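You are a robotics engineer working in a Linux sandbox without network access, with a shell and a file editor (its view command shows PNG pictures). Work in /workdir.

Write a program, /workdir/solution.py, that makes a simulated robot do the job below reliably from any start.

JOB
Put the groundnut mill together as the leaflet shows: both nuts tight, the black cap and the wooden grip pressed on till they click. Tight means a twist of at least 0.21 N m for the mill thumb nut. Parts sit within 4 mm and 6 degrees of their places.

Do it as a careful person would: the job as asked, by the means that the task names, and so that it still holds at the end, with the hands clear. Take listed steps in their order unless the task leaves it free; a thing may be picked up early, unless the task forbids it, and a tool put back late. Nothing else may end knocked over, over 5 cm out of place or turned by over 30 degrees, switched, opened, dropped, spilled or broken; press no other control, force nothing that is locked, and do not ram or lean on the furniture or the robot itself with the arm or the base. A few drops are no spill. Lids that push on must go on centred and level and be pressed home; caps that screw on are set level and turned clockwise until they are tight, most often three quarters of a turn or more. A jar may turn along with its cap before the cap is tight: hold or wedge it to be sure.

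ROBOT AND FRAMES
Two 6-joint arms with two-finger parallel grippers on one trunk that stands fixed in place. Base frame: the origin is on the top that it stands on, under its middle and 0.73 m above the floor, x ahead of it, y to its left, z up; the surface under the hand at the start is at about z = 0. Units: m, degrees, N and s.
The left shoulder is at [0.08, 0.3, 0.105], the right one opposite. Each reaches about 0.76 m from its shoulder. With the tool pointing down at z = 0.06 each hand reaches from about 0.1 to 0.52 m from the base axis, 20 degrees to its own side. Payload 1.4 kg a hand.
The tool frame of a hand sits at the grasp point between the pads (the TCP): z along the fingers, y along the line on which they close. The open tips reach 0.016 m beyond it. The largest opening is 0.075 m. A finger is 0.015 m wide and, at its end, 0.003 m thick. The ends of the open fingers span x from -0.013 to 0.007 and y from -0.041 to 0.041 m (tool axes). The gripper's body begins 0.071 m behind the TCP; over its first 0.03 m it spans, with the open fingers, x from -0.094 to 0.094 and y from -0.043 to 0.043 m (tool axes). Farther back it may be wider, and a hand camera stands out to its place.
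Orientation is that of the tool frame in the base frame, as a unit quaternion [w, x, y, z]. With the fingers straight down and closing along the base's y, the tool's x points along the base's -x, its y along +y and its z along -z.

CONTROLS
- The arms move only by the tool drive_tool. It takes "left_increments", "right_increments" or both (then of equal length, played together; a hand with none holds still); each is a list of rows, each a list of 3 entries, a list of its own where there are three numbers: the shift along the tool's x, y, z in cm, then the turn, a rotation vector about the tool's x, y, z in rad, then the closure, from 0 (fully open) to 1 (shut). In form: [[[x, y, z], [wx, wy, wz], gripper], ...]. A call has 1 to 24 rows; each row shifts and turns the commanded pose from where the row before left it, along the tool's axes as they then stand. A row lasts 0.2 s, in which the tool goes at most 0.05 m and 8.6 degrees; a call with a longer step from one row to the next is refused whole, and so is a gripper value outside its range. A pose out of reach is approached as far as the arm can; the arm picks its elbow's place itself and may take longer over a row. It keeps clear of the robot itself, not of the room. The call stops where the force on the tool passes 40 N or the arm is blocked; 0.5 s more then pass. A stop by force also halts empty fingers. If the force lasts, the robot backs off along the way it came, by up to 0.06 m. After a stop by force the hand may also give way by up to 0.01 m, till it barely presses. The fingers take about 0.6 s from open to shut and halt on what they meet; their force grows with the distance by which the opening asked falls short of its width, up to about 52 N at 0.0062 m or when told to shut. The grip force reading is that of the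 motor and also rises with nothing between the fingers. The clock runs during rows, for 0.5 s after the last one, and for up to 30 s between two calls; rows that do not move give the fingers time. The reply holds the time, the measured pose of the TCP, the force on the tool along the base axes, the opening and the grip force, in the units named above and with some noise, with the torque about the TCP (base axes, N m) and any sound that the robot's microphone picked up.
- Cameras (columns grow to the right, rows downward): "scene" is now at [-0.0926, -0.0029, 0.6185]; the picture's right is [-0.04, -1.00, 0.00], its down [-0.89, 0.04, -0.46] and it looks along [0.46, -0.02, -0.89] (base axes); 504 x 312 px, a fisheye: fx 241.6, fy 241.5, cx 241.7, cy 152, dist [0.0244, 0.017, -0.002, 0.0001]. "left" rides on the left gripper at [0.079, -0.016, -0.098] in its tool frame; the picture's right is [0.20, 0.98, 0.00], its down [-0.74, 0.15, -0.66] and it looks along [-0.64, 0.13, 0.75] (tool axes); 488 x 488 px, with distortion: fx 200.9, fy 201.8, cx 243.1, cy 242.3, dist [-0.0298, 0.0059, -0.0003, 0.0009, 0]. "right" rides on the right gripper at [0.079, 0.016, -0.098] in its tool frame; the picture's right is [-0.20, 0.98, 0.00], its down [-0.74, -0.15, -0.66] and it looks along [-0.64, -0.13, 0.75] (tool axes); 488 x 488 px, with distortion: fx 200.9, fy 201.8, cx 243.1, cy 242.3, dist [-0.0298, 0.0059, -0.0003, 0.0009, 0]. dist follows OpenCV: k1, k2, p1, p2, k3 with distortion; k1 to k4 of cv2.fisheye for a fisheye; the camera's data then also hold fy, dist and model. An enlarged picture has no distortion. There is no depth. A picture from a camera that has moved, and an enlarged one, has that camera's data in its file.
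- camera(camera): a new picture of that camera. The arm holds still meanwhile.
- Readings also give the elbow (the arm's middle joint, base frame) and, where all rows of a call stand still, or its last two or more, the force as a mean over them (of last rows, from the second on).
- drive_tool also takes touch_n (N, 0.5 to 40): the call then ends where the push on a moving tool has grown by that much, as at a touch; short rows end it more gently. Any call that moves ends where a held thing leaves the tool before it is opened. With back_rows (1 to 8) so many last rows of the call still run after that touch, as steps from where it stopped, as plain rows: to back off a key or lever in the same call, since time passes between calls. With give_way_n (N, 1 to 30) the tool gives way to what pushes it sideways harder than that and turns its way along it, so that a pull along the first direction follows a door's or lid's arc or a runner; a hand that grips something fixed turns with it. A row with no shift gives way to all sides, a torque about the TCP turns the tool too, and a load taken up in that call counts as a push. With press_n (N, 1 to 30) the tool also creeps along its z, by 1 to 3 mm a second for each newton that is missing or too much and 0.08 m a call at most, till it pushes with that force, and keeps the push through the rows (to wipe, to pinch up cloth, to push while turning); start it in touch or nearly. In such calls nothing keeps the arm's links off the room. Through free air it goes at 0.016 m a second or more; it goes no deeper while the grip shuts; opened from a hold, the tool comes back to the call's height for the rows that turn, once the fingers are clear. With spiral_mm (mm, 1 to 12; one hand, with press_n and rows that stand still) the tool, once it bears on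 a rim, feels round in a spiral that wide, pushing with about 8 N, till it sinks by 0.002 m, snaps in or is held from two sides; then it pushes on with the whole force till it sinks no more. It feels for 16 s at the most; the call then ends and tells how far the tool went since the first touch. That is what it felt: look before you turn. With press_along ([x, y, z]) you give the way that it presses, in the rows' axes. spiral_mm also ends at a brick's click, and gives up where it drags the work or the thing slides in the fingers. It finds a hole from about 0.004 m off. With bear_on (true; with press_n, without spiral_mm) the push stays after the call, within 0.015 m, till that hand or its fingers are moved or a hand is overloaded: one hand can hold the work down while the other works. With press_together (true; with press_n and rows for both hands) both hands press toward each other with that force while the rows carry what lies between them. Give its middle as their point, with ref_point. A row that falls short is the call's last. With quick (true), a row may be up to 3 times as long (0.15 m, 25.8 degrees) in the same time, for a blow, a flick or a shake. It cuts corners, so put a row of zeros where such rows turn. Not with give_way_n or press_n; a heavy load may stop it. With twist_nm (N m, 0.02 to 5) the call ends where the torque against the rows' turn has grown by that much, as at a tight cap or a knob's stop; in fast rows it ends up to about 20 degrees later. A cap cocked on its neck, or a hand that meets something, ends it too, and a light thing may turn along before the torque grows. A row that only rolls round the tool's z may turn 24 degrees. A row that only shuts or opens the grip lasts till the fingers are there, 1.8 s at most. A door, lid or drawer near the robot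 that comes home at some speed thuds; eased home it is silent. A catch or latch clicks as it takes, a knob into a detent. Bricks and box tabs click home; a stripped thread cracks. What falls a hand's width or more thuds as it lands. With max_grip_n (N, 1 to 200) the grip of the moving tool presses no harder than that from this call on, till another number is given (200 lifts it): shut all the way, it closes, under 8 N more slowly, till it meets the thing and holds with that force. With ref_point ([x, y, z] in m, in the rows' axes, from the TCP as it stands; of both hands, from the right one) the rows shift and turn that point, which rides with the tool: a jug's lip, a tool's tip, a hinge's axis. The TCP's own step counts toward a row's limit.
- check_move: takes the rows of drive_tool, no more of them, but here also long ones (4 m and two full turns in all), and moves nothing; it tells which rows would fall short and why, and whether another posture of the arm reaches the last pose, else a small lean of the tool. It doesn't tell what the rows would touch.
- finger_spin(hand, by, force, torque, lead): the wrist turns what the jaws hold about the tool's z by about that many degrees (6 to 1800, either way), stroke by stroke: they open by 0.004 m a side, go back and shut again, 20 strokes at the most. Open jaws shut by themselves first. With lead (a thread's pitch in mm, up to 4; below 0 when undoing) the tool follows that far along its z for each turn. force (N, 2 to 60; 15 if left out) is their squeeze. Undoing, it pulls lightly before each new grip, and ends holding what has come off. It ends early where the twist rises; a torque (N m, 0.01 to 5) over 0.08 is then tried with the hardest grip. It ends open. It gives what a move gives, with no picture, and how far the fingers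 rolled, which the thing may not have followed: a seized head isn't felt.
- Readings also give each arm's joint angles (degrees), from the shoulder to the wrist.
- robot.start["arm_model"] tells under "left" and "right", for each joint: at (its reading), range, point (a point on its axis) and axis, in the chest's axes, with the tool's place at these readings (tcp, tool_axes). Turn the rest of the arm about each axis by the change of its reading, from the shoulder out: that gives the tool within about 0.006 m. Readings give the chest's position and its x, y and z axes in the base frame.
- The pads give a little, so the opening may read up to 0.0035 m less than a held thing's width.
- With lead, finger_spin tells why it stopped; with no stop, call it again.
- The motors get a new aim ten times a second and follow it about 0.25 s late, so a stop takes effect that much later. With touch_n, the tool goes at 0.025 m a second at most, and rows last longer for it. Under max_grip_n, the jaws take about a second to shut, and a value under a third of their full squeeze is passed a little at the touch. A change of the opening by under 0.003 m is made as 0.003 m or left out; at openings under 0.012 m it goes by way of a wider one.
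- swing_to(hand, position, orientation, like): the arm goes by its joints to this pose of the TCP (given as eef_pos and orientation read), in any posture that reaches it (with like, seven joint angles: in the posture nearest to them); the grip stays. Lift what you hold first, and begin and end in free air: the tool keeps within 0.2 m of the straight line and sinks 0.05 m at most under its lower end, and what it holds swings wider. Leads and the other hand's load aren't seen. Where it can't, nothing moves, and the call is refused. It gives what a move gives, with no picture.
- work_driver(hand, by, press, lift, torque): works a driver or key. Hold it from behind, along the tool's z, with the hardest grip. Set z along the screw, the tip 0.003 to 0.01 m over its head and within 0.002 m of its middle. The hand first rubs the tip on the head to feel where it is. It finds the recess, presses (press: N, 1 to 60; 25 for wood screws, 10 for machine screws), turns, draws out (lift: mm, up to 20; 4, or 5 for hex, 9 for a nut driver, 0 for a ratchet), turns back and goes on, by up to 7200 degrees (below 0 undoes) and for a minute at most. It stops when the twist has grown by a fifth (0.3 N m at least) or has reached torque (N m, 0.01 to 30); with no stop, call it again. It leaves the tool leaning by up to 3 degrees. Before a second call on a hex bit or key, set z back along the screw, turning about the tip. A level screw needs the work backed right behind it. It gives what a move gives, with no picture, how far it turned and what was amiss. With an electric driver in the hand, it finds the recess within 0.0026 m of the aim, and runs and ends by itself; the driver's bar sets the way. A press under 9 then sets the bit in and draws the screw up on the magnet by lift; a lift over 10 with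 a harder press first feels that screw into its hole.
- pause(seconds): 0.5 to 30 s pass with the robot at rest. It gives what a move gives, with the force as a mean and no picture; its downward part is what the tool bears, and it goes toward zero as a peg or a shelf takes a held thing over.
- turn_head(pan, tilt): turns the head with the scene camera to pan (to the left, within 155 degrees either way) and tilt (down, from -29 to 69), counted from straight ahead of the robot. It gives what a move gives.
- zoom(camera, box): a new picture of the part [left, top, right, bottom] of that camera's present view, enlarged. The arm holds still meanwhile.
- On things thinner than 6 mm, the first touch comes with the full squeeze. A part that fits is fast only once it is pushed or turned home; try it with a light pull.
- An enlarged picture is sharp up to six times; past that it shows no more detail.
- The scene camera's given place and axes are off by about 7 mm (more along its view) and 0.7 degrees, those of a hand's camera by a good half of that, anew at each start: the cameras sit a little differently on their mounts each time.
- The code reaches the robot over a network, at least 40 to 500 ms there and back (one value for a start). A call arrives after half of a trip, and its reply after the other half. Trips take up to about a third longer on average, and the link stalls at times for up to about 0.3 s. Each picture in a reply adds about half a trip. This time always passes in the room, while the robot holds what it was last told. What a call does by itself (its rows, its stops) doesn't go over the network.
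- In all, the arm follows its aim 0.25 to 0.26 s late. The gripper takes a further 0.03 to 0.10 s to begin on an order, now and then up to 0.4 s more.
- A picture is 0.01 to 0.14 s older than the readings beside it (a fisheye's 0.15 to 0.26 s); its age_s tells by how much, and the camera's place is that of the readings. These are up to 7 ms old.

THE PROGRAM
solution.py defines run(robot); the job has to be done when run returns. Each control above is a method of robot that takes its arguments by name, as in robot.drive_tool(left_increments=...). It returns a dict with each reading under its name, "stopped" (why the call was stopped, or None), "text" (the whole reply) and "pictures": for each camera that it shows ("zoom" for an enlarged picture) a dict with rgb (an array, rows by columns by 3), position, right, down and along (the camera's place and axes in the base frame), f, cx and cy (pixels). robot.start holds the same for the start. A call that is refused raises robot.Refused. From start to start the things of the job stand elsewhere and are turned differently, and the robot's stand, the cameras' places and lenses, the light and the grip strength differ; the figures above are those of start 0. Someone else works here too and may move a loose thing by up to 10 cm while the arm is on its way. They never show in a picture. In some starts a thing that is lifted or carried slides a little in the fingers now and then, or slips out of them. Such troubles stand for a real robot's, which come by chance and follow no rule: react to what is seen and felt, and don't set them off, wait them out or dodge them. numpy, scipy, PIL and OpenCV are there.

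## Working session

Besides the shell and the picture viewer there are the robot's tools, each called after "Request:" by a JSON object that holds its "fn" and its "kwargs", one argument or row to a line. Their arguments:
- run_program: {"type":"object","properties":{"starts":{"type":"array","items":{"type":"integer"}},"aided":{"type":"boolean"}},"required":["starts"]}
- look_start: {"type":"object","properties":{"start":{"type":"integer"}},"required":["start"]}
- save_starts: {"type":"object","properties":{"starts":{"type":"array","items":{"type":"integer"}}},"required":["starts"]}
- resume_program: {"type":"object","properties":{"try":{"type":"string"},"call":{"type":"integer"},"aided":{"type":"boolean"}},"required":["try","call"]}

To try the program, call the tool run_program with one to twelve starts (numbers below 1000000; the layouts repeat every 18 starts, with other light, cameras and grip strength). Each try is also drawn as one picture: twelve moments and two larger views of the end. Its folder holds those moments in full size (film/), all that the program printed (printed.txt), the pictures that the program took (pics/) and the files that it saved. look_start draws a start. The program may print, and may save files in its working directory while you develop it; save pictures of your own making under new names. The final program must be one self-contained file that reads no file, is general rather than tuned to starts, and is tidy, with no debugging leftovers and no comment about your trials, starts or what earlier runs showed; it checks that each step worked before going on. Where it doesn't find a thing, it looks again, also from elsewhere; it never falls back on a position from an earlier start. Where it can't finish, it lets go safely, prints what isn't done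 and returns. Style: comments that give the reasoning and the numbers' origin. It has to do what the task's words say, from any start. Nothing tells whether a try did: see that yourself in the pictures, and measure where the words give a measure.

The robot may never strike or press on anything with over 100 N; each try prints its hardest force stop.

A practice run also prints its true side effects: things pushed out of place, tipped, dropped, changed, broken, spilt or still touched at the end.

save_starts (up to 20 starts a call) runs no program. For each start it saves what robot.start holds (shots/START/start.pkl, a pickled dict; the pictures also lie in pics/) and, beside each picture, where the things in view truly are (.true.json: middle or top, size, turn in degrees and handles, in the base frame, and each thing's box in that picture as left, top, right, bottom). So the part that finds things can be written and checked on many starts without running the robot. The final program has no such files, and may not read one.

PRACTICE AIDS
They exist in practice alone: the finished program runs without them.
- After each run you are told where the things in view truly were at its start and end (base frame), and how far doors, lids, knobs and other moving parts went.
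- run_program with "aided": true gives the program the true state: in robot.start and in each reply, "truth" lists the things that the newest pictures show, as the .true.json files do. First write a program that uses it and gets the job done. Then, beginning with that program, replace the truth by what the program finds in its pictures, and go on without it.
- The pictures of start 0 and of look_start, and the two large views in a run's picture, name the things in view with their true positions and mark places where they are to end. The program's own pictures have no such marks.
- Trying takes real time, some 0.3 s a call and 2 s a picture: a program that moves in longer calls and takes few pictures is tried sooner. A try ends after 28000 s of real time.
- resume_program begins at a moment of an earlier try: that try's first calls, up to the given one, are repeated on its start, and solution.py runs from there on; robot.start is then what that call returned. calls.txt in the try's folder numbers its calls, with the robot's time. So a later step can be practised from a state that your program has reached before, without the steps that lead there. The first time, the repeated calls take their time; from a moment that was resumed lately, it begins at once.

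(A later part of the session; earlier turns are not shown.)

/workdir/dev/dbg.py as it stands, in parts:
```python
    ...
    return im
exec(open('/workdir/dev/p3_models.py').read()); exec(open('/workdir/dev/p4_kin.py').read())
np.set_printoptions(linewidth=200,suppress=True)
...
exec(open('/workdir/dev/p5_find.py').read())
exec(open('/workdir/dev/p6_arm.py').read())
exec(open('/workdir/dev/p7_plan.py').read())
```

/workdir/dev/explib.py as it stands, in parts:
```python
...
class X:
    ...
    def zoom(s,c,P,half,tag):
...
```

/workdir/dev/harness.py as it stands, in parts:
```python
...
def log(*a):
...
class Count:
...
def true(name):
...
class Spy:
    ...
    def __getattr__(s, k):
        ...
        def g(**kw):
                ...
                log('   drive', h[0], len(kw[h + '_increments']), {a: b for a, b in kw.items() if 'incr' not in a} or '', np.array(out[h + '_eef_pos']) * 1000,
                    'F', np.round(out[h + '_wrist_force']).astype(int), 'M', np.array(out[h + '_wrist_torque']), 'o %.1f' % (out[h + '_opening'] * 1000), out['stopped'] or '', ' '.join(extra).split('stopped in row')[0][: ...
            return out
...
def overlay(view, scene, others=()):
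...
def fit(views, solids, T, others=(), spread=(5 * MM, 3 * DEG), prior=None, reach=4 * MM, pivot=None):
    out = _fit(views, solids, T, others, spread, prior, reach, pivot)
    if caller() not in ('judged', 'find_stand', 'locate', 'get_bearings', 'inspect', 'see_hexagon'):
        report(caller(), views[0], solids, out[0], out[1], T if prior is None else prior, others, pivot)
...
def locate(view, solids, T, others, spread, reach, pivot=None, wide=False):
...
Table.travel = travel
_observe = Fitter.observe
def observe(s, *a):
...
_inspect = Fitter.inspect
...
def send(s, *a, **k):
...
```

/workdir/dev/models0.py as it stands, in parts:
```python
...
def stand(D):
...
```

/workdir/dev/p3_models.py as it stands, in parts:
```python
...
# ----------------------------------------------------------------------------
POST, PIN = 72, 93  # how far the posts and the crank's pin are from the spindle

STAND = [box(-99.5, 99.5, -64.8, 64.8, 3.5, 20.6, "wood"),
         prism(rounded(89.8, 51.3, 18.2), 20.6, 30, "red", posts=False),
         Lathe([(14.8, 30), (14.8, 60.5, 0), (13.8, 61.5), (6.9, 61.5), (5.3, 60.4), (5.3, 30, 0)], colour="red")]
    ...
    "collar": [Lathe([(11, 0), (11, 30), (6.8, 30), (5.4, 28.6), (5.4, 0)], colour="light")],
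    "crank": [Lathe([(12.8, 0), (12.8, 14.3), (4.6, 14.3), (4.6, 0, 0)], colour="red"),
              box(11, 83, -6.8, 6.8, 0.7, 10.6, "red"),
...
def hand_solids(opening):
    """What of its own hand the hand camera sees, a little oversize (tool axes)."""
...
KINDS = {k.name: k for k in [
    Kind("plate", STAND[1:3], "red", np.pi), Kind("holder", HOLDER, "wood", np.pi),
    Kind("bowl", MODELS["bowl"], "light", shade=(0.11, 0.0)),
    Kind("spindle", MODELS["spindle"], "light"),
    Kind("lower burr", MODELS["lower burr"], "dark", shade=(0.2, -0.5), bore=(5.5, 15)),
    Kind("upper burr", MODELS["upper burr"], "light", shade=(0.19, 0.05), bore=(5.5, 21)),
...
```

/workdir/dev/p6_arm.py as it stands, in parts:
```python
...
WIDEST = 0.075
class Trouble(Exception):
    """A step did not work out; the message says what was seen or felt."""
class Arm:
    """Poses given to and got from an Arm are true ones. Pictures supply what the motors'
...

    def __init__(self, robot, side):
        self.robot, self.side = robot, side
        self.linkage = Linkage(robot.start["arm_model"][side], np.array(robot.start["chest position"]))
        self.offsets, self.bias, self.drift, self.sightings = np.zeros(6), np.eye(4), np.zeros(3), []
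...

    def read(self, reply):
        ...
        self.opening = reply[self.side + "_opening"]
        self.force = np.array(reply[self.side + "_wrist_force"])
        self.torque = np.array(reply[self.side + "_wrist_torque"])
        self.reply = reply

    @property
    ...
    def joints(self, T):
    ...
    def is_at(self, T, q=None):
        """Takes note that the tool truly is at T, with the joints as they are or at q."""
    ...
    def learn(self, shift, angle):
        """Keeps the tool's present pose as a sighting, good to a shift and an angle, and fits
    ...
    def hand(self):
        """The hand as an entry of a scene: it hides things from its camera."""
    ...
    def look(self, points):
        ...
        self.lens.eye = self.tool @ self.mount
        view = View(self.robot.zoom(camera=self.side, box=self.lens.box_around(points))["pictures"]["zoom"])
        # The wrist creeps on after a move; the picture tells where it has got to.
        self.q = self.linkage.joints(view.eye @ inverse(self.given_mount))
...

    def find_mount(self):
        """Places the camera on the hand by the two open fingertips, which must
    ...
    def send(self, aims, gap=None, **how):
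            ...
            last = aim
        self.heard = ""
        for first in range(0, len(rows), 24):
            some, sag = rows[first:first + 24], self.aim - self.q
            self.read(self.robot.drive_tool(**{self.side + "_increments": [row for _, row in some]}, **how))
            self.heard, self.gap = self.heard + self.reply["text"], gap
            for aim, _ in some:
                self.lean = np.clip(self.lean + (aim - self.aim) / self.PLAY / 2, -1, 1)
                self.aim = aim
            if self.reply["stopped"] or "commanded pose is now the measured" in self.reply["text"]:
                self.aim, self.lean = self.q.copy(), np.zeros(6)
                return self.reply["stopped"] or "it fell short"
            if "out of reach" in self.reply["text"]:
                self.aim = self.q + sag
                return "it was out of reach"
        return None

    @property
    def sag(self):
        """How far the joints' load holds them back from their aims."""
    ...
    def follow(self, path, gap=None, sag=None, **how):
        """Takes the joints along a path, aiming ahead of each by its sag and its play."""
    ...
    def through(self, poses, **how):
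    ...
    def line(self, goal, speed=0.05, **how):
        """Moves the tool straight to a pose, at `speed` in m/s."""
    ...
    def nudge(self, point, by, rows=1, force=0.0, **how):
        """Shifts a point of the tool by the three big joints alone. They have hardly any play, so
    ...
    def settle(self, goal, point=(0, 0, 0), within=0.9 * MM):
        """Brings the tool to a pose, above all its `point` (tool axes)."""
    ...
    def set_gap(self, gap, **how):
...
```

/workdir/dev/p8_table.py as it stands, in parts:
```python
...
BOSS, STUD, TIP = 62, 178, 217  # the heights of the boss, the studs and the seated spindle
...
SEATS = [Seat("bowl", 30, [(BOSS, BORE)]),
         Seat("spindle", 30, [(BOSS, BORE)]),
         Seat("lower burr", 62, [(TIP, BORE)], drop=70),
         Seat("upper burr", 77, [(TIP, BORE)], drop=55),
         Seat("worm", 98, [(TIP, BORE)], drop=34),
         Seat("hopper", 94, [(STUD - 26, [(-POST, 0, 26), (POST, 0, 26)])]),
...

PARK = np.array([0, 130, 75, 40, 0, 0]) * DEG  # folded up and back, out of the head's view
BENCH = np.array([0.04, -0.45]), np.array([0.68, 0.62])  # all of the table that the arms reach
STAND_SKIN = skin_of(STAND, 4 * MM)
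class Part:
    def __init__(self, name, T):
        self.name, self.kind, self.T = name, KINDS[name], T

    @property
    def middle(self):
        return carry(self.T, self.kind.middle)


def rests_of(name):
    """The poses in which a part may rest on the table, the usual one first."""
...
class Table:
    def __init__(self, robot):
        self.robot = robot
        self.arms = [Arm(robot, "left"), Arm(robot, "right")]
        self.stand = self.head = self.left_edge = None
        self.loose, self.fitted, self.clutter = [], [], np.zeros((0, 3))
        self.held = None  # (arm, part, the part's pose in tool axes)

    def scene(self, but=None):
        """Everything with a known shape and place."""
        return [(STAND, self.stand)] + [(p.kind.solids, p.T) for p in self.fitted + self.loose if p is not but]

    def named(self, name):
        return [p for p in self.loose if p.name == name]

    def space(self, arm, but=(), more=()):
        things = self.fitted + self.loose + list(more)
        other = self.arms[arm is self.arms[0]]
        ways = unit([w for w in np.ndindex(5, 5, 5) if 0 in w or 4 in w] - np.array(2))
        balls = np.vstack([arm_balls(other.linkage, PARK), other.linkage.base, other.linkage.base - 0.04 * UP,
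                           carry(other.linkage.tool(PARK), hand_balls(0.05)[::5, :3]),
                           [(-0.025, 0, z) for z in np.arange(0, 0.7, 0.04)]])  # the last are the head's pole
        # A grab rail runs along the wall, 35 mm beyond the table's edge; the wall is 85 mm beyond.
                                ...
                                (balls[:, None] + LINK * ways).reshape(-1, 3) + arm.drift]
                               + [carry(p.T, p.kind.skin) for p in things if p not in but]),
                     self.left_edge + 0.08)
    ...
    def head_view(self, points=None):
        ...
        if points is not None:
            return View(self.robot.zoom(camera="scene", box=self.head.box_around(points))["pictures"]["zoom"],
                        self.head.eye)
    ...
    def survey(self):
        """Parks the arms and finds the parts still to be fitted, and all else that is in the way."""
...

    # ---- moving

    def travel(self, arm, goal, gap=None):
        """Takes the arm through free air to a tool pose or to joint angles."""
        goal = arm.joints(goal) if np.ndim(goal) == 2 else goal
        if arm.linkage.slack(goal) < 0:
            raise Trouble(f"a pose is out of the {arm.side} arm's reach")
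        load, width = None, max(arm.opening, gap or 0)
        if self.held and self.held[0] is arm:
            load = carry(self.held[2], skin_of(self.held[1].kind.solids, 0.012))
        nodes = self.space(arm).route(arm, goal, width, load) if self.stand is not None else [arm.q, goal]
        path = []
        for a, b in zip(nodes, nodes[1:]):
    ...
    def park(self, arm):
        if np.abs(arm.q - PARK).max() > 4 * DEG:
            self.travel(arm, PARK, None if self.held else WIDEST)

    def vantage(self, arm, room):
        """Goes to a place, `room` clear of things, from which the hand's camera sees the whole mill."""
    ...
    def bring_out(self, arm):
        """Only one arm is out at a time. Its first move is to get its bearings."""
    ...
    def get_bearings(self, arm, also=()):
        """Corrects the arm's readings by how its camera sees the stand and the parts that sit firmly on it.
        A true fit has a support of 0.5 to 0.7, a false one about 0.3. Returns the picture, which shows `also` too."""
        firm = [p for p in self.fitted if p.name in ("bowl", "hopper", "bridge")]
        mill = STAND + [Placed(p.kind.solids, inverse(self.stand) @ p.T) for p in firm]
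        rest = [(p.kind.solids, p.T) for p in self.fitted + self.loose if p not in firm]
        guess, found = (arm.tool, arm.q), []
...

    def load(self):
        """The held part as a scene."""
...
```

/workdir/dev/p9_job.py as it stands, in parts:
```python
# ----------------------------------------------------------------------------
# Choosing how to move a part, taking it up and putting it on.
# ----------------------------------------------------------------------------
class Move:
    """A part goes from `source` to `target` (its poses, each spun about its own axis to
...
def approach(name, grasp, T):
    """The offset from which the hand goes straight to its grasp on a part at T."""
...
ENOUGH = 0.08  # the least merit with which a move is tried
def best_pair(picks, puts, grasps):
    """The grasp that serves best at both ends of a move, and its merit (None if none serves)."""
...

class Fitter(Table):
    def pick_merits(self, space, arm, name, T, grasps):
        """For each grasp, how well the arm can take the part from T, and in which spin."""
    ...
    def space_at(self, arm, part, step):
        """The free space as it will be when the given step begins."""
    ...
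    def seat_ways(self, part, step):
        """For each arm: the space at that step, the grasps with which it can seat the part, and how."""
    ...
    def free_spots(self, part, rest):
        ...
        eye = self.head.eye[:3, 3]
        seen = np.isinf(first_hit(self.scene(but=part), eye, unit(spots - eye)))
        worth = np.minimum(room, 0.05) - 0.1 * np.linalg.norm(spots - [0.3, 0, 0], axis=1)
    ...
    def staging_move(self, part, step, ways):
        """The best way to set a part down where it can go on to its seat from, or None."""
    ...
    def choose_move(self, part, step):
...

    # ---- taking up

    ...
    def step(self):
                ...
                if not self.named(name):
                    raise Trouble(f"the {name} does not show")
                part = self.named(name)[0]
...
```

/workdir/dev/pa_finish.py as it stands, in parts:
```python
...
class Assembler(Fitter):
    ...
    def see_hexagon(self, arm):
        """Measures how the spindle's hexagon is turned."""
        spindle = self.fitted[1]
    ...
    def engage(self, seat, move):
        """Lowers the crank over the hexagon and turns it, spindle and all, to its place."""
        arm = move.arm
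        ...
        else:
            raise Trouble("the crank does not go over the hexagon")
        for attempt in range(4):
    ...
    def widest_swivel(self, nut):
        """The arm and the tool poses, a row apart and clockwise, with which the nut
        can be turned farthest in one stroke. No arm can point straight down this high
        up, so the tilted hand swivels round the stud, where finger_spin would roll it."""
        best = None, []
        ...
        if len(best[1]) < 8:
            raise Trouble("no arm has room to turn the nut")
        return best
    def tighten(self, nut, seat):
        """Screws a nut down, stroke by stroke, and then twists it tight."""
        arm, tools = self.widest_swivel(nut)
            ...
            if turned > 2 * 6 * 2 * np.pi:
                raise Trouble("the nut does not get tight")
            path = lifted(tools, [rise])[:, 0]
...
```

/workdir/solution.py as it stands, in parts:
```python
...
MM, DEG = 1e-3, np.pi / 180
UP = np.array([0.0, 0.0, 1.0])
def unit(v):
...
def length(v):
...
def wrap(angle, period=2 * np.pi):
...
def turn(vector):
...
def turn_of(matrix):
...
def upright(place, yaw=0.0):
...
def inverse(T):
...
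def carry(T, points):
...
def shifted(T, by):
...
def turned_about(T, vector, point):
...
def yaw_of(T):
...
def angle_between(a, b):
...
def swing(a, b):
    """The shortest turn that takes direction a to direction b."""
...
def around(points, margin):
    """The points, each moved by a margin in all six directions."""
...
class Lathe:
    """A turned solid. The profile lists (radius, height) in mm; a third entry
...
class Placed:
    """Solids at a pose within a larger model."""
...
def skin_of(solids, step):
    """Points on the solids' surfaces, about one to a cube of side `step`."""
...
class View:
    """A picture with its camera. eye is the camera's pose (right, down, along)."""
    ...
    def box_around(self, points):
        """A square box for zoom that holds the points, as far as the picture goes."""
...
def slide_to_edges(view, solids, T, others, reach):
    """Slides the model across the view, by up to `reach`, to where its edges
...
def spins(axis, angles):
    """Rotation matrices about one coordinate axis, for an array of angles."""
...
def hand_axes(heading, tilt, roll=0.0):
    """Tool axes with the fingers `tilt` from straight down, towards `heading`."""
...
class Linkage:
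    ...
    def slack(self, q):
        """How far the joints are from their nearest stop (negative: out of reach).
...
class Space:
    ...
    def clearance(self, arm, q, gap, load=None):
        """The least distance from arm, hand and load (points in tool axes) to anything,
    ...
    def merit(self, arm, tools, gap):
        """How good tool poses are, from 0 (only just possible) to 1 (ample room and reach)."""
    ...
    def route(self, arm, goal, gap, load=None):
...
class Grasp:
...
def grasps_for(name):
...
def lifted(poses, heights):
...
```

```bash
cd /workdir/dev; cp -r /workdir/dev /workdir/dev_ctx5; python - <<'E'
s=open('p3_models.py').read()
s=s.replace("POST, PIN = 72, 93","POST, PIN = 72, 94").replace("Lathe([(12.8, 0), (12.8, 14.3), (4.6, 14.3)","Lathe([(12.3, 0), (12.3, 14.3), (4.6, 14.3)")
open('p3_models.py','w').write(s)

s=open('p6_arm.py').read()
s=s.replace('''    def __init__(self, robot, side):
        self.robot, self.side = robot, side
''','''    def __init__(self, robot, side, sounds):
        self.robot, self.side, self.sounds = robot, side, sounds
''')
s=s.replace('''        self.force = np.array(reply[self.side + "_wrist_force"])
        self.torque = np.array(reply[self.side + "_wrist_torque"])
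        self.reply = reply
''','''        self.listen(reply)

    def listen(self, reply):
        heard = reply["text"].partition("heard:")[2].partition("\\n")[0]
        self.sounds += heard.replace(",", " ").split()
''')
s=s.replace('''        view = View(self.robot.zoom(camera=self.side, box=self.lens.box_around(points))["pictures"]["zoom"])
''','''        reply = self.robot.zoom(camera=self.side, box=self.lens.box_around(points))
        view = View(reply["pictures"]["zoom"])
        self.listen(reply)
''')
a=s.index('        self.heard = ""'); b=s.index('    @property\n    def sag')
s=s[:a]+'''        for first in range(0, len(rows), 24):
            some, sag = rows[first:first + 24], self.aim - self.q
            reply = self.robot.drive_tool(**{self.side + "_increments": [row for _, row in some]}, **how)
            self.read(reply)
            self.gap = gap
            for aim, _ in some:
                self.lean = np.clip(self.lean + (aim - self.aim) / self.PLAY / 2, -1, 1)
                self.aim = aim
            if reply["stopped"] or "commanded pose is now the measured" in reply["text"]:
                self.aim, self.lean = self.q.copy(), np.zeros(6)
                return (reply["stopped"] or "it fell short").partition(";")[0]
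            if "out of reach" in reply["text"]:
                self.aim = self.q + sag
                return "it was out of reach"
        return None

'''+s[b:]
open('p6_arm.py','w').write(s)

s=open('p8_table.py').read()
s=s.replace('''def rests_of(name):''','''class Hold:
    """A part in a hand. T is the part's pose in tool axes."""

    def __init__(self, arm, part, grasp, T):
        self.arm, self.part, self.grasp, self.T = arm, part, grasp, T

    @property
    def pose(self):
        return self.arm.tool @ self.T

    @property
    def empty(self):
        """The pads give, so a held part reads about 1.5 mm narrower than it is."""
        return abs(self.arm.opening + 1.5 * MM - self.grasp.width) > 4.5 * MM

    def tool_for(self, goal):
        return goal @ inverse(self.T)

    def point(self, of_part=(0, 0, 0)):
        return carry(self.T, of_part)


def rests_of(name):''')
a=s.index('    def __init__(self, robot):\n        self.robot = robot'); b=s.index('    def named(')
s=s[:a]+'''    def __init__(self, robot):
        self.robot, self.sounds = robot, []
        self.arms = [Arm(robot, "left", self.sounds), Arm(robot, "right", self.sounds)]
        self.stand = self.head = self.left_edge = self.hold = None
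        self.loose, self.fitted, self.clutter = [], [], np.zeros((0, 3))

    def parts(self, but=()):
        """The parts at rest."""
        return [p for p in self.fitted + self.loose if p not in but and not (self.hold and p is self.hold.part)]

    def scene(self, *but):
        """Everything at rest with a known shape and place."""
        return [(STAND, self.stand)] + [(p.kind.solids, p.T) for p in self.parts(but)]

    def load(self):
        """The held part as a scene."""
        return [(self.hold.part.kind.solids, self.hold.pose)] if self.hold else []

'''+s[b:]
s=s[:s.rindex('    def load(self)')].rstrip()+'\n'
s=s.replace('''        things = self.fitted + self.loose + list(more)
''','')
s=s.replace("for p in things if p not in but]","for p in self.parts(but) + list(more)]")
s=s.replace('''                           [(-0.025, 0, z) for z in np.arange(0, 0.7, 0.04)]])  # the last are the head's pole''','''                           [(-0.025, 0, z) for z in np.arange(0, 0.7, 0.04)],  # the head's pole
                           [(0.005, 0, 0.03), (0, 0, 0.07)]])  # its foot, as far out as check_move guards it''')
s=s.replace('''        load, width = None, max(arm.opening, gap or 0)
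        if self.held and self.held[0] is arm:
            load = carry(self.held[2], skin_of(self.held[1].kind.solids, 0.012))
        nodes = self.space(arm).route(arm, goal, width, load) if self.stand is not None else [arm.q, goal]
''','''        nodes = [arm.q, goal]
        if self.stand is not None:
            nodes = self.space(arm).route(arm, goal, max(arm.opening, gap or 0), self.load_points(arm))
''')
s=s.replace('''    # ---- moving

''','''    # ---- moving

    def load_points(self, arm):
        return self.hold.point(skin_of(self.hold.part.kind.solids, 0.012)) if self.hold and self.hold.arm is arm else None

''')
s=s.replace("None if self.held else WIDEST","WIDEST if self.load_points(arm) is None else None")
s=s.replace("for p in self.fitted + self.loose if p not in firm]","for p in self.parts(firm)]")
s=s.replace('''firm = [p for p in self.fitted if p.name in ("bowl", "hopper", "bridge")]''','''firm = [p for p in self.parts(self.loose) if p.name in ("bowl", "hopper", "bridge")]''')
open('p8_table.py','w').write(s)

s=open('p9_job.py').read()
s=s.replace("self.scene(but=part)","self.scene(part)")
plan=s[:s.index('    # ---- taking up')].rstrip()+'\n'
plan=plan.replace("class Fitter(Table):","class Planner(Table):").replace("# Choosing how to move a part, taking it up and putting it on.","# Choosing the arm and the grasp with which to move a part.")
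plan+='''
    def best_pick(self, part, step):
        """The best way to take hold of a part where it is, when the given step begins."""
        grasps, moves = grasps_for(part.name), []
        for arm in self.arms:
            picks, sources = self.pick_merits(self.space_at(arm, part, step), arm, part.name, part.T, grasps)
            i = best_pair(picks, picks, grasps)[0]
            moves.append(Move(picks[i], arm, grasps[i], sources[i], sources[i]))
        return max(moves, key=lambda move: move.merit)

    def early_move(self):
        """A part that the growing mill would put out of reach, and a move that fetches it now (else None)."""
        for step in range(len(self.fitted) + 1, len(SEATS)):
            for part in self.named(SEATS[step].name):
                part.reach = part.reach or self.best_pick(part, step).merit
                if part.reach < 0.25 and self.best_pick(part, 0).merit > max(part.reach, ENOUGH) + 0.05:
                    move = self.staging_move(part, step, self.seat_ways(part, step))
                    if move:
                        return part, move
        return None
'''
open('p9_plan.py','w').write(plan)
s=open('p8_table.py').read()
s=s.replace('''        self.name, self.kind, self.T = name, KINDS[name], T
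''','''        self.name, self.kind, self.T = name, KINDS[name], T
        self.reach = None  # how well a hand will get at it when its turn comes, once that is known
''')
open('p8_table.py','w').write(s)
E
rm p9_job.py pa_finish.py
cat > pa_handle.py <<'E'


# ----------------------------------------------------------------------------
# Taking a part up, and putting it on its peg or on the table.
# ----------------------------------------------------------------------------
class Fitter(Planner):
    def take_hold(self, part, move):
        """Brings the hand to a part in stages, each aimed by a picture, and closes it."""
        arm, grasp = move.arm, move.grasp
        self.bring_out(arm)
        part.T = move.source
        way = approach(part.name, grasp, part.T)
        self.travel(arm, shifted(part.T @ grasp.tool, 1.3 * way), grasp.gap)
        self.sight(arm, part, rough=True)
        arm.settle(shifted(part.T @ grasp.tool, 0.75 * way), within=2 * MM)
        self.sight(arm, part)
        stopped = arm.line(shifted(part.T @ grasp.tool, 2 * MM * UP), touch_n=25)
        if stopped:
            raise Trouble(f"the fingers did not get to the {part.name}: {stopped}")
        self.sight(arm, part)
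        arm.settle(part.T @ grasp.tool, within=1 * MM)
        hold = Hold(arm, part, grasp, inverse(arm.tool) @ part.T)
        arm.set_gap(0)
        if hold.empty:
            raise Trouble(f"the fingers closed to {arm.opening / MM:.0f} mm on the {part.name}")
        hold.T[1, 3] -= hold.point(grasp.point)[1]  # closing has centred it
        self.hold = hold

    def take(self, part, move):
        self.take_hold(part, move)
        stopped = move.arm.line(shifted(move.arm.tool, 0.058 * UP))
        self.see_hold()
        if stopped:
            raise Trouble(f"the {part.name} could not be lifted: {stopped}")

    def sight(self, arm, part, rough=False):
        """Corrects the arm's readings, and the part's turn, by how the hand's camera sees
        the part. The spindle is too slim for that; its holder serves instead."""
        mark = self.named("holder")[0] if part.name == "spindle" and part.T[2, 2] > 0.9 else part
        kind, reach = mark.kind, 0.032 if rough else 0.008  # in a new posture a hand is up to 25 mm off
        view = arm.look(around(np.vstack([carry(p.T, p.kind.corners) for p in (mark, part)]), reach))
        lean = 1.0 if kind.size > 0.025 else 0.5 if rough else 0.2  # a small part shows too little of its tilt
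        spread, guess, found = (0.4 * reach, np.array([lean, lean, 4]) * DEG), arm.tool, []
        for lean_by, yaw in [(0, 0), (-3, 0), (3, 0)] + [(0, a) for a in (-10, 10) if kind.period or mark.T[2, 2] < 0.9]:
            arm.is_at(turned_about(guess, lean_by * DEG * guess[:3, 1], mark.middle))
            view.eye = arm.tool @ arm.mount
            T, support = locate(view, kind.solids, turned_about(mark.T, yaw * DEG * UP, mark.middle),
                                self.scene(mark) + [arm.hand()], spread, reach, wide=rough)
            found.append((support - 0.05 * bool(found), T, arm.tool))
            if support > 0.55:
                break
        support, T, tool = max(found, key=lambda f: f[0])
        if support < (0.35 if rough else 0.3):
            arm.is_at(guess)
            self.loose = [p for p in self.loose if p not in (mark, part)]
            raise Trouble(f"the {mark.name} is not where it was")
        # The part rests level, so a tilt in the picture is the hand's.
        tilt, middle = swing(T[:3, :3] @ mark.T[2, :3], UP), carry(T, kind.middle)
        arm.is_at(shifted(turned_about(tool, tilt, middle), mark.middle - middle))
        arm.learn(6 * MM, 4 * DEG)
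        if kind.period or mark.T[2, 2] < 0.9:
            mark.T = turned_about(mark.T, UP * turn_of(T @ inverse(mark.T))[2], mark.middle)
        if mark is not part:
            view.eye = arm.tool @ arm.mount
            self.see_lean(view, part, [arm.hand()])

    def see_lean(self, view, spindle, others, upright_at=None):
        """Measures how the spindle leans in its bore. Its hexagon, whose turn is not known, is left out."""
        others = others + self.scene(spindle) + [(spindle.kind.solids[2:], spindle.T)]
        spindle.T = fit([view], spindle.kind.solids[:2], spindle.T, others,
                        (0.3 * MM, [0.8 * DEG, 0.8 * DEG, 1e-3]), upright_at, 3 * MM, np.array([0, 0, 0.015]))[0]

    def see_hold(self, view=None):
        """Measures how the part sits in the fingers."""
        hold = self.hold
        arm, kind, T, pivot = hold.arm, hold.part.kind, hold.T, hold.grasp.point
        if hold.empty:
            raise Trouble(f"the {kind.name} has slipped out of the fingers")
        view = view or arm.look(around(carry(hold.pose, kind.corners), 6 * MM))
        eye, view.eye = view.eye, arm.mount
        fingers = [(hand_solids(arm.opening), np.eye(4))]
        spread = (np.array([1.5, 0.7, 1.5]) * MM, np.array([2, 3, 2]) * DEG)
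        seen, support, _ = fit([view], kind.solids, T, fingers, spread, reach=2.5 * MM, pivot=pivot)
        if support < 0.45:  # it has slid between the pads, or turned on them
            turns = [(0, a, 0) for a in (0, -6, 6, -12, 12, -20, 20, -30, 30)]
            turns += [a * T[:3, :3] @ unit(np.cross(pivot, UP)) for a in (-16, -8, 8, 16) if kind.name == "hopper"]
            starts = sorted((slide_to_edges(view, kind.solids, turned_about(T, np.multiply(by, DEG), hold.point(pivot)),
                                            fingers, 0.012) for by in turns), key=lambda start: -start[1])
            spread = (np.array([8, 1, 8]) * MM, np.array([5, 20, 5]) * DEG)
            for start, _ in starts[:3]:
                other = fit([view], kind.solids, start, fingers, spread, T, 3 * MM, pivot)
                if other[1] > support + 0.08:
                    seen, support, _ = other
        if not kind.period:  # a round part's spin does not show
            seen = pose(seen[:3, 3], turn(swing(T[:3, 2], seen[:3, 2])) @ T[:3, :3])
        hold.T, view.eye = seen, eye

    def put_down(self, target):
        """Sets the held part on the table."""
        hold, arm = self.hold, self.hold.arm
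        self.travel(arm, hold.tool_for(shifted(target, 0.035 * UP)))
        self.see_hold()
        arm.settle(hold.tool_for(shifted(target, 0.02 * UP)), within=3 * MM)
        arm.line(hold.tool_for(shifted(target, -3 * MM * UP)), 0.025, touch_n=20)
        self.see_hold()
        arm.set_gap(hold.grasp.gap)
        hold.part.T, hold.part.reach, self.hold = target, 1.0, None
        arm.line(shifted(arm.tool, approach(hold.part.name, hold.grasp, target)))

    # ---- putting on

    def see_peg(self, view, seat):
        """How far the top of the peg that takes a part is from where it should be. Seen in
        the same picture as the part, it makes up for what the bearings are off as well."""
        others = [self.hold.arm.hand()] + self.load()
        if seat.name == "nut":
            stud = STAND[6 if seat.place[0, 3] > 0 else 4]
            others += [([s for s in STAND if s is not stud], self.stand)] + self.scene()[1:]
            return (fit([view], [stud], self.stand, others, (np.array([1.5, 1.5, 0.7]) * MM, 1e-3))[0] - self.stand)[:3, 3]
        if seat.name == "grip":
            crank, pin = self.fitted[CRANK], [PIN * MM, 0, 0.041]
            crank.T = max((fit([view], crank.kind.solids, start, self.scene(crank) + others,
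                               (0.8 * MM, np.array([1, 1, 4]) * DEG), self.stand @ DROOPING, pivot=np.zeros(3))
                           for start in (crank.T, self.stand @ DROOPING)), key=lambda f: f[1])[0]
            return carry(crank.T, pin) - carry(self.stand @ SEATS[CRANK].place, pin)
        spindle = self.fitted[SPINDLE]
        self.see_lean(view, spindle, others, upright(self.stand[:3, 3] + SEATS[SPINDLE].height * UP, yaw_of(spindle.T)))
        return carry(spindle.T, [0, 0, 0.187]) - self.stand[:3, 3] - TIP * MM * UP

    def observe(self, seat=None):
        """One picture tells where the held part is over the stand, or over the peg of a seat. Returns its pose."""
        arm = self.hold.arm
        view = self.get_bearings(arm)
        self.see_hold(view)
        if seat:
            arm.is_at(shifted(arm.tool, -self.see_peg(view, seat)))
        return self.hold.pose

    def line_up(self, goal, mouths, peg):
        """Brings the held part to a pose, by eye, above all its points `mouths`.
        The arm scatters by most of a millimetre from one move to the next."""
        hold = self.hold
        for attempt in range(6):
            T = self.observe(peg)
            miss = np.linalg.norm((carry(goal, mouths) - carry(T, mouths)) * [1, 1, 0.5], axis=1).max()
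            if miss < (1.3 + 0.2 * attempt + 0.2 * (len(mouths) - 1)) * MM and angle_between(T[:3, 2], UP) < 1.5 * DEG:
                return
            hold.arm.settle(hold.tool_for(goal), hold.point(mouths.mean(0)))

    def pass_gate(self, goal, mouths, peg):
        """Starts the held part on a peg; `goal` is its pose as the two just meet. A nudge too
        short to build up a harmful force tries the way, and a picture tells whether it has sunk."""
        arm = self.hold.arm
        for x, y in ((0, 0), (0, 0), (1, 0), (-1, 0), (0, 1), (0, -1)):
            self.line_up(shifted(goal, np.array([1.5 * x, 1.5 * y, 3]) * MM), mouths, peg)
            point, down = self.hold.point(mouths.mean(0)), 0
            for depth in (11 * MM, 4 * MM):
                arm.nudge(point, -depth * UP, 3)
                down, sunk = down + depth, goal[2, 3] - self.observe(peg)[2, 3]
                if sunk > 3.5 * MM:
                    return
                if sunk < 1 * MM:
                    break
            arm.nudge(point, down * UP, 2)
        raise Trouble(f"the {self.hold.part.name} does not go on")

    def start_on(self, move):
        """Takes the held part to the mill and through its gates."""
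        hold, arm, seat = self.hold, move.arm, move.seat
        self.bring_out(arm)
        self.travel(arm, hold.tool_for(move.at(seat.top + 15 * MM, move.twist)))
        for height, mouths in seat.gates:
            twist = move.twist if height == seat.top else 0.0
            if self.observe()[2, 3] - height > 0.025:
                arm.line(hold.tool_for(move.at(height + 6 * MM, twist)), touch_n=15)
            else:
                arm.settle(hold.tool_for(move.at(height + 4 * MM, twist)), hold.point(mouths.mean(0)))
            self.pass_gate(move.at(height, twist), mouths, seat if len(mouths) == 1 and height > 0.1 else None)

    def lower(self, goal, tries=4):
        """Lowers the held part along its peg. Returns whether it has got to the goal.
        Where it binds, it is lifted a little and straightened first."""
        hold = self.hold
        for attempt in range(tries):
            if attempt:
                hold.arm.line(hold.tool_for(shifted(goal, (short + 2 * MM) * UP)))
                self.observe()
            hold.arm.line(hold.tool_for(goal), 0.025, touch_n=12 + 4 * attempt)
            short = self.observe()[2, 3] - goal[2, 3]
            if short < 3.5 * MM:
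                return True
        return False

    def let_go(self, move):
        """Opens the hand, lifts it clear of the mill and goes to where it sees the whole of it."""
        arm, seat, grasp, part = move.arm, move.seat, self.hold.grasp, self.hold.part
        roomy = self.space(arm).clearance(arm, arm.q[None], grasp.gap)[0] > 5 * MM
        arm.set_gap(grasp.gap if roomy else grasp.width + 10 * MM)
        part.T, self.hold = move.at(seat.height), None
        if part in self.loose:
            self.loose.remove(part)
            self.fitted.append(part)
        arm.line(shifted(arm.tool, UP * (seat.top + 0.012 - seat.release)))

    def rise_of(self, arm, part, highest):
        """Measures how far above its seat a part has come to rest, up to `highest`."""
        self.vantage(arm, 0.02)
        view = self.get_bearings(arm, also=[(part.kind.solids, shifted(part.T, highest * UP))])
        others = self.scene(part) + [arm.hand()]
        fits = [fit([view], part.kind.solids, shifted(part.T, rise * UP), others, ([2 * MM, 2 * MM, 4 * MM], 1 * DEG),
                    reach=3 * MM, pivot=np.zeros(3)) for rise in np.arange(0, highest + 0.006, 0.006)]
        # A part that was felt to go down has to show clearly that it has not.
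        T = max(fits, key=lambda f: f[1] + 0.1 * (f is fits[0]))[0]
        return T[2, 3] - part.T[2, 3]

    def back_off(self):
        """Takes each hand into free air: straight up, or if it is empty and that is better, backwards."""
        for arm in self.arms:
            load, space, paths = self.load_points(arm), self.space(arm), []
            if load is None and arm.gap < arm.opening + MM:
                arm.set_gap(arm.opening + 12 * MM)
            for way in [UP] + [-arm.tool[:3, 2]] * (load is None):
                path = arm.joints([shifted(arm.tool, far * way) for far in np.arange(0, 0.2, 0.01)])
                path = path[:max(np.argmin(np.r_[arm.linkage.slack(path), -1] > 0), 1)]
                room = space.clearance(arm, path, arm.opening, load)
                count = np.argmax(room > 0.012) + 1 if room.max() > 0.012 else len(path)
                paths.append((np.minimum(room[:count] - 0.004, 0).sum() + min(room.max(), 0.012), path[1:count]))
            path = max(paths, key=lambda p: p[0])[1]
            if len(path):
                arm.follow(path)
E
cat > pb_job.py <<'E'


# ----------------------------------------------------------------------------
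# The job: the leaflet's steps, with the nuts, the crank, the cap and the grip.
# ----------------------------------------------------------------------------
PITCH = 1.25 * MM  # of the M8 studs
SWIVEL = 7 * DEG  # a row's turn
ON_PIN = pose((PIN * MM, 0, 15.3 * MM))  # where the grip rests on the crank until it is pressed


class Assembler(Fitter):
    def begin(self):
        """Folds the arms away, sets the hands' cameras right and surveys the table."""
        for arm in self.arms:
            self.travel(arm, pose([0.33, arm.tool[1, 3], 0.3], hand_axes(0, 50 * DEG)))
            self.park(arm)
            arm.find_mount()
        self.robot.turn_head(pan=8, tilt=54)
        self.head = View(self.robot.camera(camera="scene")["pictures"]["scene"])
        self.survey()

    def persist(self, action, *details, tries=6):
        """Tries an action until it works, getting the hands free after each mishap."""
        for attempt in range(tries):
            try:
                return action(*details)
            except Trouble as trouble:
                print("Mishap:", trouble)
                self.forget_lost_part()
                self.back_off()
                if attempt == tries - 1:
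                    raise

    def forget_lost_part(self):
        if self.hold and self.hold.empty:
            self.loose, self.hold = [p for p in self.loose if p is not self.hold.part], None

    def do_step(self, step):
        seat = SEATS[step]
        self.persist(self.fetch_early)
        self.persist(self.bring, step, tries=8)
        self.persist(self.check_seated, step, tries=3)
        if seat.name == "nut":
            self.persist(self.tighten, self.fitted[step], seat, tries=3)
        if seat.name == "collar":
            self.persist(self.see_hexagon, tries=3)
        if seat.name == "grip":
            self.persist(self.squeeze, tries=4)
        while seat.name in ("cap", "grip") and "pop" in self.sounds:
            self.sounds.clear()
            self.persist(self.reseat, CAP, tries=3)

    def fetch_early(self):
        for part, move in iter(self.early_move, None):
            self.take(part, move)
            self.put_down(move.target)

    def bring(self, step):
        """Brings a part to its seat, by way of the table if no one grasp serves at both ends."""
        name = SEATS[step].name
        while len(self.fitted) == step:
            if self.hold:
                self.resume_move()
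                continue
            if not self.named(name):
                self.survey()
            if not self.named(name):
                raise Trouble(f"the {name} does not show")
            part = self.named(name)[0]
            self.move, self.failures = self.choose_move(part, step), 0
            self.take(part, self.move)

    def resume_move(self):
        """Ends the move of the held part. If that keeps failing, it is put back to be taken anew."""
        move, self.failures = self.move, self.failures + 1
        if self.failures > 2 and self.hold.part.name != "spindle":
            self.put_down(move.source)
        elif move.seat:
            self.start_on(move)
            self.send_home(move)
        else:
            self.put_down(move.target)

    def send_home(self, move):
        seat = move.seat
        if seat.name == "crank":
            self.engage(move)
        elif not self.lower(move.at(seat.release)):
            raise Trouble(f"the {seat.name} binds on its way down")
        if seat.name == "cap":
            self.press()
        self.let_go(move)

    def check_seated(self, step):
        part, seat = self.fitted[step], SEATS[step]
        rise = self.rise_of(self.arm_out(), part, seat.release - seat.height + 0.006)
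        if rise > (11 if seat.name == "nut" else 4) * MM:  # a nut rests 7.5 mm up, where its thread begins
            self.reseat(step, rise)
            raise Trouble(f"the {seat.name} had stuck {rise / MM:.0f} mm above its place")

    def arm_out(self):
        return max(self.arms, key=lambda arm: np.abs(arm.q - PARK).max())

    def reseat(self, step, rise=0.0):
        """Takes hold of a part that is on its peg but not home, and sends it home."""
        part, seat = self.fitted[step], SEATS[step]
        part.T = shifted(self.stand @ seat.place, rise * UP)
        move = self.best_pick(part, 0)
        move.seat = seat
        if move.merit < ENOUGH:
            raise Trouble(f"no hand gets at the {seat.name} on the mill")
        self.take_hold(part, move)
        try:
            self.observe()
            self.send_home(move)
        finally:
            if self.hold:
                self.let_go(move)

    # ---- the nuts

    def widest_swivel(self, nut):
        """The arm and the tool poses, a row apart and clockwise, with which the nut
        can be turned farthest in one stroke. No arm can point straight down this high
        up, so the tilted hand swivels round the stud, where finger_spin would roll it."""
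        best = None, []
        for arm in self.arms:
            space = self.space(arm, [nut])
            ahead = np.arctan2(*(nut.T[:2, 3] - arm.linkage.base[:2])[::-1])
            spun = np.array([upright(nut.T[:3, 3], ahead + a) for a in np.arange(17, -18, -1) * SWIVEL])
            for tilt in (30, 24, 18, 12):
                tools = spun @ Grasp((0, 0, 13), 0, tilt, 29.2, depth=7).tool
                able = space.merit(arm, lifted(tools, [0, 8 * MM, 35 * MM]), 0.044).min(1) > 0.15
                runs = np.split(np.arange(len(tools)), np.flatnonzero(np.diff(able)) + 1)
                run = max((run for run in runs if able[run[0]]), key=len, default=[])[:19]
                if len(run) > len(best[1]):
                    best = arm, tools[run]
        if len(best[1]) < 8:
            raise Trouble("no arm has room to turn the nut")
        return best

    def tighten(self, nut, seat):
        """Screws a nut down, stroke by stroke, and then twists it tight."""
        arm, tools = self.widest_swivel(nut)
        self.bring_out(arm)
        rise, at, gap = self.rise_of(arm, nut, 8 * MM), len(tools) // 2, 0.044
        self.travel(arm, shifted(tools[at], (rise + 0.03) * UP), gap)
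        for above in (0.012, 0.0):
            self.get_bearings(arm)
            arm.settle(shifted(tools[at], (rise + above) * UP))
        self.get_bearings(arm)
        sag, firm, turned = arm.sag, 0, 0.0
        while firm < 3:
            if turned > 2 * np.pi * 10:  # six turns take it down
                raise Trouble("the nut does not get tight")
            path = lifted(tools, [rise])[:, 0]
            arm.through(path[at::-1], gap=gap, sag=sag)
            arm.settle(path[0], within=1.5 * MM)
            sag = arm.sag
            if firm:
                # The arm overruns a stop and then pulls the nut back, so the last twists are slow.
                path = [turned_about(path[0], -a * UP, nut.T[:3, 3]) for a in np.arange(0, 45, 2) * DEG]
            stopped = arm.through(path[1:], gap=0, twist_nm=0.45 if firm else 0.25)
            angle = -turn_of(arm.tool @ inverse(tools[0]))[2]
            at, turned = int(np.clip(round(angle / SWIVEL), 0, len(tools) - 1)), turned + max(angle, SWIVEL)
            rise = max(rise - PITCH * angle / (2 * np.pi), 0)
            # It is tight when two slow twists running are stopped, the second almost at once.
            firm = 0 if not stopped else firm + 1 if firm < 2 or angle < 12 * DEG else firm
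        arm.set_gap(gap)
        arm.line(shifted(arm.tool, 0.04 * UP))
        if self.rise_of(arm, nut, 8 * MM) > 3 * MM:
            raise Trouble("the nut is hard to turn before it is down")

    # ---- the crank

    def see_hexagon(self):
        """Measures how the spindle's hexagon is turned."""
        arm, spindle = self.arm_out(), self.fitted[SPINDLE]
        view = arm.look(around(carry(spindle.T, [[0, 0, 0.175]]), 0.016))
        others = self.scene(spindle) + [arm.hand()]
        fits = [fit([view], spindle.kind.solids[1:], upright(spindle.T[:3, 3], yaw), others,
                    (1.5 * MM, np.array([0.2, 0.2, 4]) * DEG), reach=1.5 * MM) for yaw in np.arange(0, 60, 5) * DEG]
        spindle.T = upright(spindle.T[:3, 3], yaw_of(max(fits, key=lambda f: f[1])[0]))

    def engage(self, move):
        """Lowers the crank over the hexagon and turns it, spindle and all, to its place."""
        hold, arm, height = self.hold, move.arm, move.seat.release
        for more in np.array([0, 12, -12, 24, -24, 36, -36]) * DEG * -np.sign(move.twist):
            twist = move.twist + more
            if more:
                arm.line(hold.tool_for(move.at(TIP * MM - 7 * MM, twist)))
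                self.observe()
            if self.lower(move.at(height, twist), tries=1):
                break
            arm.nudge(hold.point(), 6 * MM * UP)
        else:
            raise Trouble("the crank does not go over the hexagon")
        for attempt in range(4):
            arm.through([hold.tool_for(move.at(height, twist * share))
                         for share in np.linspace(1, 0, int(abs(twist) / (4 * DEG)) + 2)[1:]])
            twist = wrap(yaw_of(self.observe()) - yaw_of(move.target))
            if abs(twist) < 1.5 * DEG:
                break

    # ---- the cap and the grip

    def press(self):
        """Presses the held cap down until it snaps home, and takes the force off again.
        The arm stops itself at 40 N; a steeper rise carries it a little past that."""
        arm, point, relaxed = self.hold.arm, self.hold.point(), self.hold.arm.aim
        self.sounds.clear()
        for pace in (1, 2, 3):
            for _ in range(15 // pace):
                if arm.nudge(point, -2 * MM * pace * UP, 2, force=3.5 * pace) or "snap" in self.sounds:
                    break
            arm.send(np.linspace(arm.aim, relaxed, 5))
            if "snap" in self.sounds:
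                return
            self.observe()
        raise Trouble("the cap does not click")

    def best_clamp(self):
        """The arm, and the tool's pose on the crank, with one open finger under the crank's end and the
        other over the grip. Coming along the crank is best: a chance touch then does not turn it."""
        crank = self.fitted[CRANK]
        clamps = [Grasp((PIN, 0, 35.6), 180 + h, 90, 71, depth=10, slant=s, cost=abs(h) / 100)
                  for h in range(-80, 81, 10) for s in (-90, 90)]
        tools = np.array([[crank.T @ c.tool @ pose((0, 0, -back)) for back in (0.008, 0.03, 0.06)] for c in clamps])
        merits = np.array([self.space(arm, [crank, self.fitted[GRIP]]).merit(arm, tools, WIDEST).min(1)
                           for arm in self.arms])
        if merits.max() < ENOUGH:
            raise Trouble("no hand gets round the crank and its grip")
        merits = np.where(merits >= ENOUGH, np.minimum(merits, 0.4) - [c.cost for c in clamps], -np.inf)
        arm, clamp = np.unravel_index(np.argmax(merits), merits.shape)
        return self.arms[arm], clamps[clamp].tool

    def see_handle(self, arm):
        """Measures how the crank with its grip is turned and droops. Returns the crank's pose."""
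        crank, grip = self.fitted[CRANK], self.fitted[GRIP]
        handle = crank.kind.solids + [Placed(grip.kind.solids, ON_PIN)]
        self.get_bearings(arm)
        view = arm.look(around(carry(crank.T @ ON_PIN, grip.kind.corners), 0.02))
        T, support = max((locate(view, handle, turned_about(crank.T, a * DEG * UP, crank.T[:3, 3]),
                                 self.scene(crank, grip) + [arm.hand()], (2 * MM, np.array([1, 1, 3]) * DEG),
                                 6 * MM, np.zeros(3)) for a in (0, -6, 6)), key=lambda f: f[1])
        if support < 0.38:
            raise Trouble("the crank and its grip do not show")
        crank.T, grip.T = T, T @ ON_PIN
        return T

    def squeeze(self):
        """Presses the grip home between the jaws. Pushing down on it instead would make
        the crank a lever that prises off the cap. The two just fit into the open jaws."""
        self.fitted[CRANK].T = self.stand @ DROOPING
        arm, clamp = self.best_clamp()
        tips = np.array([3, 0, 16]) * MM
        self.bring_out(arm)
        self.travel(arm, self.stand @ DROOPING @ clamp @ pose((0, 0, -0.06)), WIDEST)
        for back in (0.04, 0.028):
            arm.settle(self.see_handle(arm) @ clamp @ pose((0, 0, -back)), tips)
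        for attempt in range(12):
            miss, forward = carry(self.see_handle(arm) @ clamp, tips) - carry(arm.tool, tips), arm.tool[:3, 2]
            ahead = miss @ forward
            if length(miss) < 2.5 * MM:
                break
            # With under 2 mm to spare above and below, the jaws go on only while they are at the right height.
            going = min(ahead, 10 * MM) if abs(miss @ arm.tool[:3, 1]) < 1.2 * MM or ahead < 12 * MM else 0
            arm.nudge(tips, miss + (going - ahead) * forward, 2)
        else:
            raise Trouble("the jaws do not get round the crank and its grip")
        heard = len(self.sounds)
        for attempt in range(3):
            if "snap" not in self.sounds[heard:]:
                arm.set_gap(WIDEST)
                arm.set_gap(0)
        # While it is held, the crank is set straight along the bridge.
        end = [PIN * MM, 0, 0]
        arm.nudge(tips, (carry(self.stand @ DROOPING, end) - carry(self.see_handle(arm), end)) * [1, 1, 0], 2)
        arm.set_gap(WIDEST)
        arm.nudge(tips, -0.045 * arm.tool[:3, 2], 6)
        if "snap" not in self.sounds[heard:]:
            raise Trouble("the grip does not click")
E
python - <<'E'
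s=open('/workdir/dev/p8_table.py').read()
s=s.replace('''
PARK = np''','''SPINDLE, CRANK, CAP, GRIP = 1, 10, 11, 12
DROOPING = SEATS[CRANK].place @ pose((0, 0, 0.9 * MM), spins(1, 2.6 * DEG))  # the crank in its play, under the cap

PARK = np''')
open('/workdir/dev/p8_table.py','w').write(s)
s=open('/workdir/dev/pb_job.py').read()
s=s.replace('''        for part, move in iter(self.early_move, None):
            self.take(part, move)
            self.put_down(move.target)
''','''        if self.hold:
            self.resume_move()
        for part, self.move in iter(self.early_move, None):
            self.failures = 0
            self.take(part, self.move)
            self.resume_move()
''')
open('/workdir/dev/pb_job.py','w').write(s)
E
cat > build.sh <<'E'
#!/bin/bash
cd /workdir/dev; cat p[1-9]_*.py p[a-b]_*.py harness.py ${1:-main_dev.py} > ../solution.py; python -m py_compile ../solution.py
E
python - <<'E'
s=open('/workdir/dev/harness.py').read()
a=s.index('_observe = Fitter.observe'); 
s=s[:a]+'''def wrap_method(cls, name, after):
    f = getattr(cls, name)
    def g(s, *a, **k):
        out = f(s, *a, **k); after(s, out, *a); return out
    setattr(cls, name, g)
def _obs(s, T, *a):
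    p = s.hold.part
    log('  OBS', p.name, (T[:3, 3] - s.stand[:3, 3]) * 1000, 'lean', T[:2, 2] / DEG, 'yaw %.1f' % (yaw_of(T) / DEG), 'TRUE', true(p.name))
wrap_method(Fitter, 'observe', _obs)
_take = Fitter.take_hold
def take(s, part, m):
    T = m.source @ m.grasp.tool; Z = m.target @ m.grasp.tool
    f = lambda T: 'head %.0f tilt %.0f' % (np.arctan2(-T[0, 1], T[1, 1]) / DEG, np.arccos(-T[2, 2]) / DEG)
    log('=== TAKE', part.name, m.arm.side, 'merit %.2f' % m.merit, 'at', part.middle * 1000, f(T), '->', f(Z), 'pt', m.grasp.point * 1000, 'twist %.0f' % (m.twist / DEG), 'SEAT' if m.seat else m.target[:2, 3] * 1000); return _take(s, part, m)
Fitter.take_hold = take
wrap_method(Fitter, 'see_peg', lambda s, d, *a: log('  PEG', d * 1000))
wrap_method(Fitter, 'lower', lambda s, ok, goal, *a: log('  LOWERED', ok, '%.1f' % ((s.hold.pose - goal)[2, 3] / MM)))
def _rise(s, r, arm, part, *a):
    log('  RISE', part.name, '%.1f' % (r / MM), 'TRUE', true(part.name))
    cv2.imwrite(f'f{Count.n:04d}_inspect.jpg', overlay(Count.view, [(part.kind.solids, shifted(part.T, r * UP))], s.scene(part))[..., ::-1])
wrap_method(Fitter, 'rise_of', _rise)
wrap_method(Assembler, 'see_handle', lambda s, T, arm: log('  HANDLE', (inverse(arm.tool) @ T @ [PIN * MM, 0, 0.0356, 1])[:3] / MM, turn_of(inverse(s.stand @ SEATS[CRANK].place) @ T) / DEG, true('crank')))
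wrap_method(Assembler, 'see_hexagon', lambda s, o: log('  HEX %.0f' % (yaw_of(s.fitted[1].T) / DEG), true('spindle')))
wrap_method(Assembler, 'widest_swivel', lambda s, o, n: log('SWIVEL', o[0].side, len(o[1]) * 7, '%.0f' % (np.arccos(-o[1][0, 2, 2]) / DEG)))
wrap_method(Arm, 'learn', lambda s, o, *a: log('   learn', s.side, s.offsets / DEG, s.drift * 1000, turn_of(s.bias) / DEG))
def _surv(s, o):
    log('SURVEY', s.stand[:2, 3] * 1000, [(p.name, np.round(p.middle[:2] * 1000).astype(int).tolist()) for p in s.loose])
    log('TRUTH', [(t['name'], [round(c * 1000) for c in t['centre']], t['tilt']) for t in Count.truth])
wrap_method(Table, 'survey', _surv)
def _head(s, v, *a):
    pickle.dump(dict(rgb=v.rgb, focal=v.focal, centre=v.centre, eye=v.eye, truth=Count.truth), open(f'head{Count.n:04d}.pkl', 'wb'))
wrap_method(Table, 'head_view', _head)
_print = print
def print(*a, **k):
    if 'file' not in k and a and str(a[0]).startswith('Mishap'):
        log('TROUBLE', *a[1:]); return _print(Count.n, str(a[1])[:60], end='; ')
    _print(*a, **k)
_look = Arm.look
def look(s, *a):
    Count.view = _look(s, *a); Count.arm = (s.side, s.q.copy(), s.linkage.tool(s.q), s.mount, s.opening); return Count.view
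Arm.look = look
wrap_method(Arm, 'send', lambda s, o, *a: log('   sag', (s.aim - s.q) / DEG, 'q', s.q / DEG))
def pack(job):
    P = lambda p: p and (p.name, p.T)
    arms = [{k: v for k, v in a.__dict__.items() if k not in ('robot', 'linkage', 'reply', 'lens')} for a in job.arms]
    d = {k: v for k, v in job.__dict__.items() if k not in ('robot', 'arms', 'loose', 'fitted', 'hold', 'head', 'move')}
    lens = lambda v: {k: x for k, x in v.__dict__.items() if k not in ('rgb', 'log')}
    return dict(d=d, arms=arms, links=[a.linkage.__dict__ for a in job.arms], lenses=[lens(a.lens) for a in job.arms], loose=[P(p) for p in job.loose], fitted=[P(p) for p in job.fitted], head=lens(job.head), n=Count.n)
def unpack(S, robot, cls):
    def make(c, d):
        o = c.__new__(c); o.__dict__.update(d); return o
    job = make(cls, S['d']); job.robot = robot; job.hold = None; job.sounds = []
    job.arms = [make(Arm, dict(a, robot=robot, sounds=job.sounds, linkage=make(Linkage, k), lens=make(View, l))) for a, k, l in zip(S['arms'], S['links'], S['lenses'])]
    job.loose = [Part(*p) for p in S['loose']]; job.fitted = [Part(*p) for p in S['fitted']]
    job.head = make(View, S['head'])
    for a in job.arms:
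        if not hasattr(a, 'offsets'):
            a.offsets = np.zeros(6); a.sightings = []; a.bias, a.drift = a.at_mill; a.at_mill = None
    Count.n = S['n']; return job
def save(job, tag):
    pickle.dump(pack(job), open(f'state_{tag}.pkl', 'wb')); log('#### saved', tag, 'cpu %.0f' % time.process_time())
def resume(robot, path, cls):
    return unpack(pickle.load(open(path, 'rb')), robot, cls)
'''
s=s.replace("'inspect', 'see_hexagon'","'rise_of', 'see_hexagon'")
s=s.replace("'o %.1f' % (out[h + '_opening'] * 1000),","'o %.1f' % (out[h + '_opening'] * 1000), 'g %.0f' % out[h + '_grip_force'],")
s=s.replace("out['stopped'] or '',","(out['stopped'] or '').split(';')[0][15:],")
open('/workdir/dev/harness.py','w').write(s)
E
cat > main_dev.py <<'E'
def run(robot):
    robot = Spy(robot)
    try:
        job = resume(robot, '/workdir/runs/029_start0/state_12.pkl', Assembler)
        for step in range(len(job.fitted), 13):
            job.do_step(step); save(job, step + 1)
        for arm in job.arms: job.park(arm)
        print('DONE')
    except Exception:
        log(traceback.format_exc()); print(traceback.format_exc()[-300:])
E
./build.sh; python -m pyflakes ../solution.py 2>/dev/null | head; grep -n "self.held\|\.heard\|but=" p[1-9ab]_*.py
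```

```text
p8_table.py:89:    def parts(self, but=()):
p8_table.py:104:    def space(self, arm, but=(), more=()):
```

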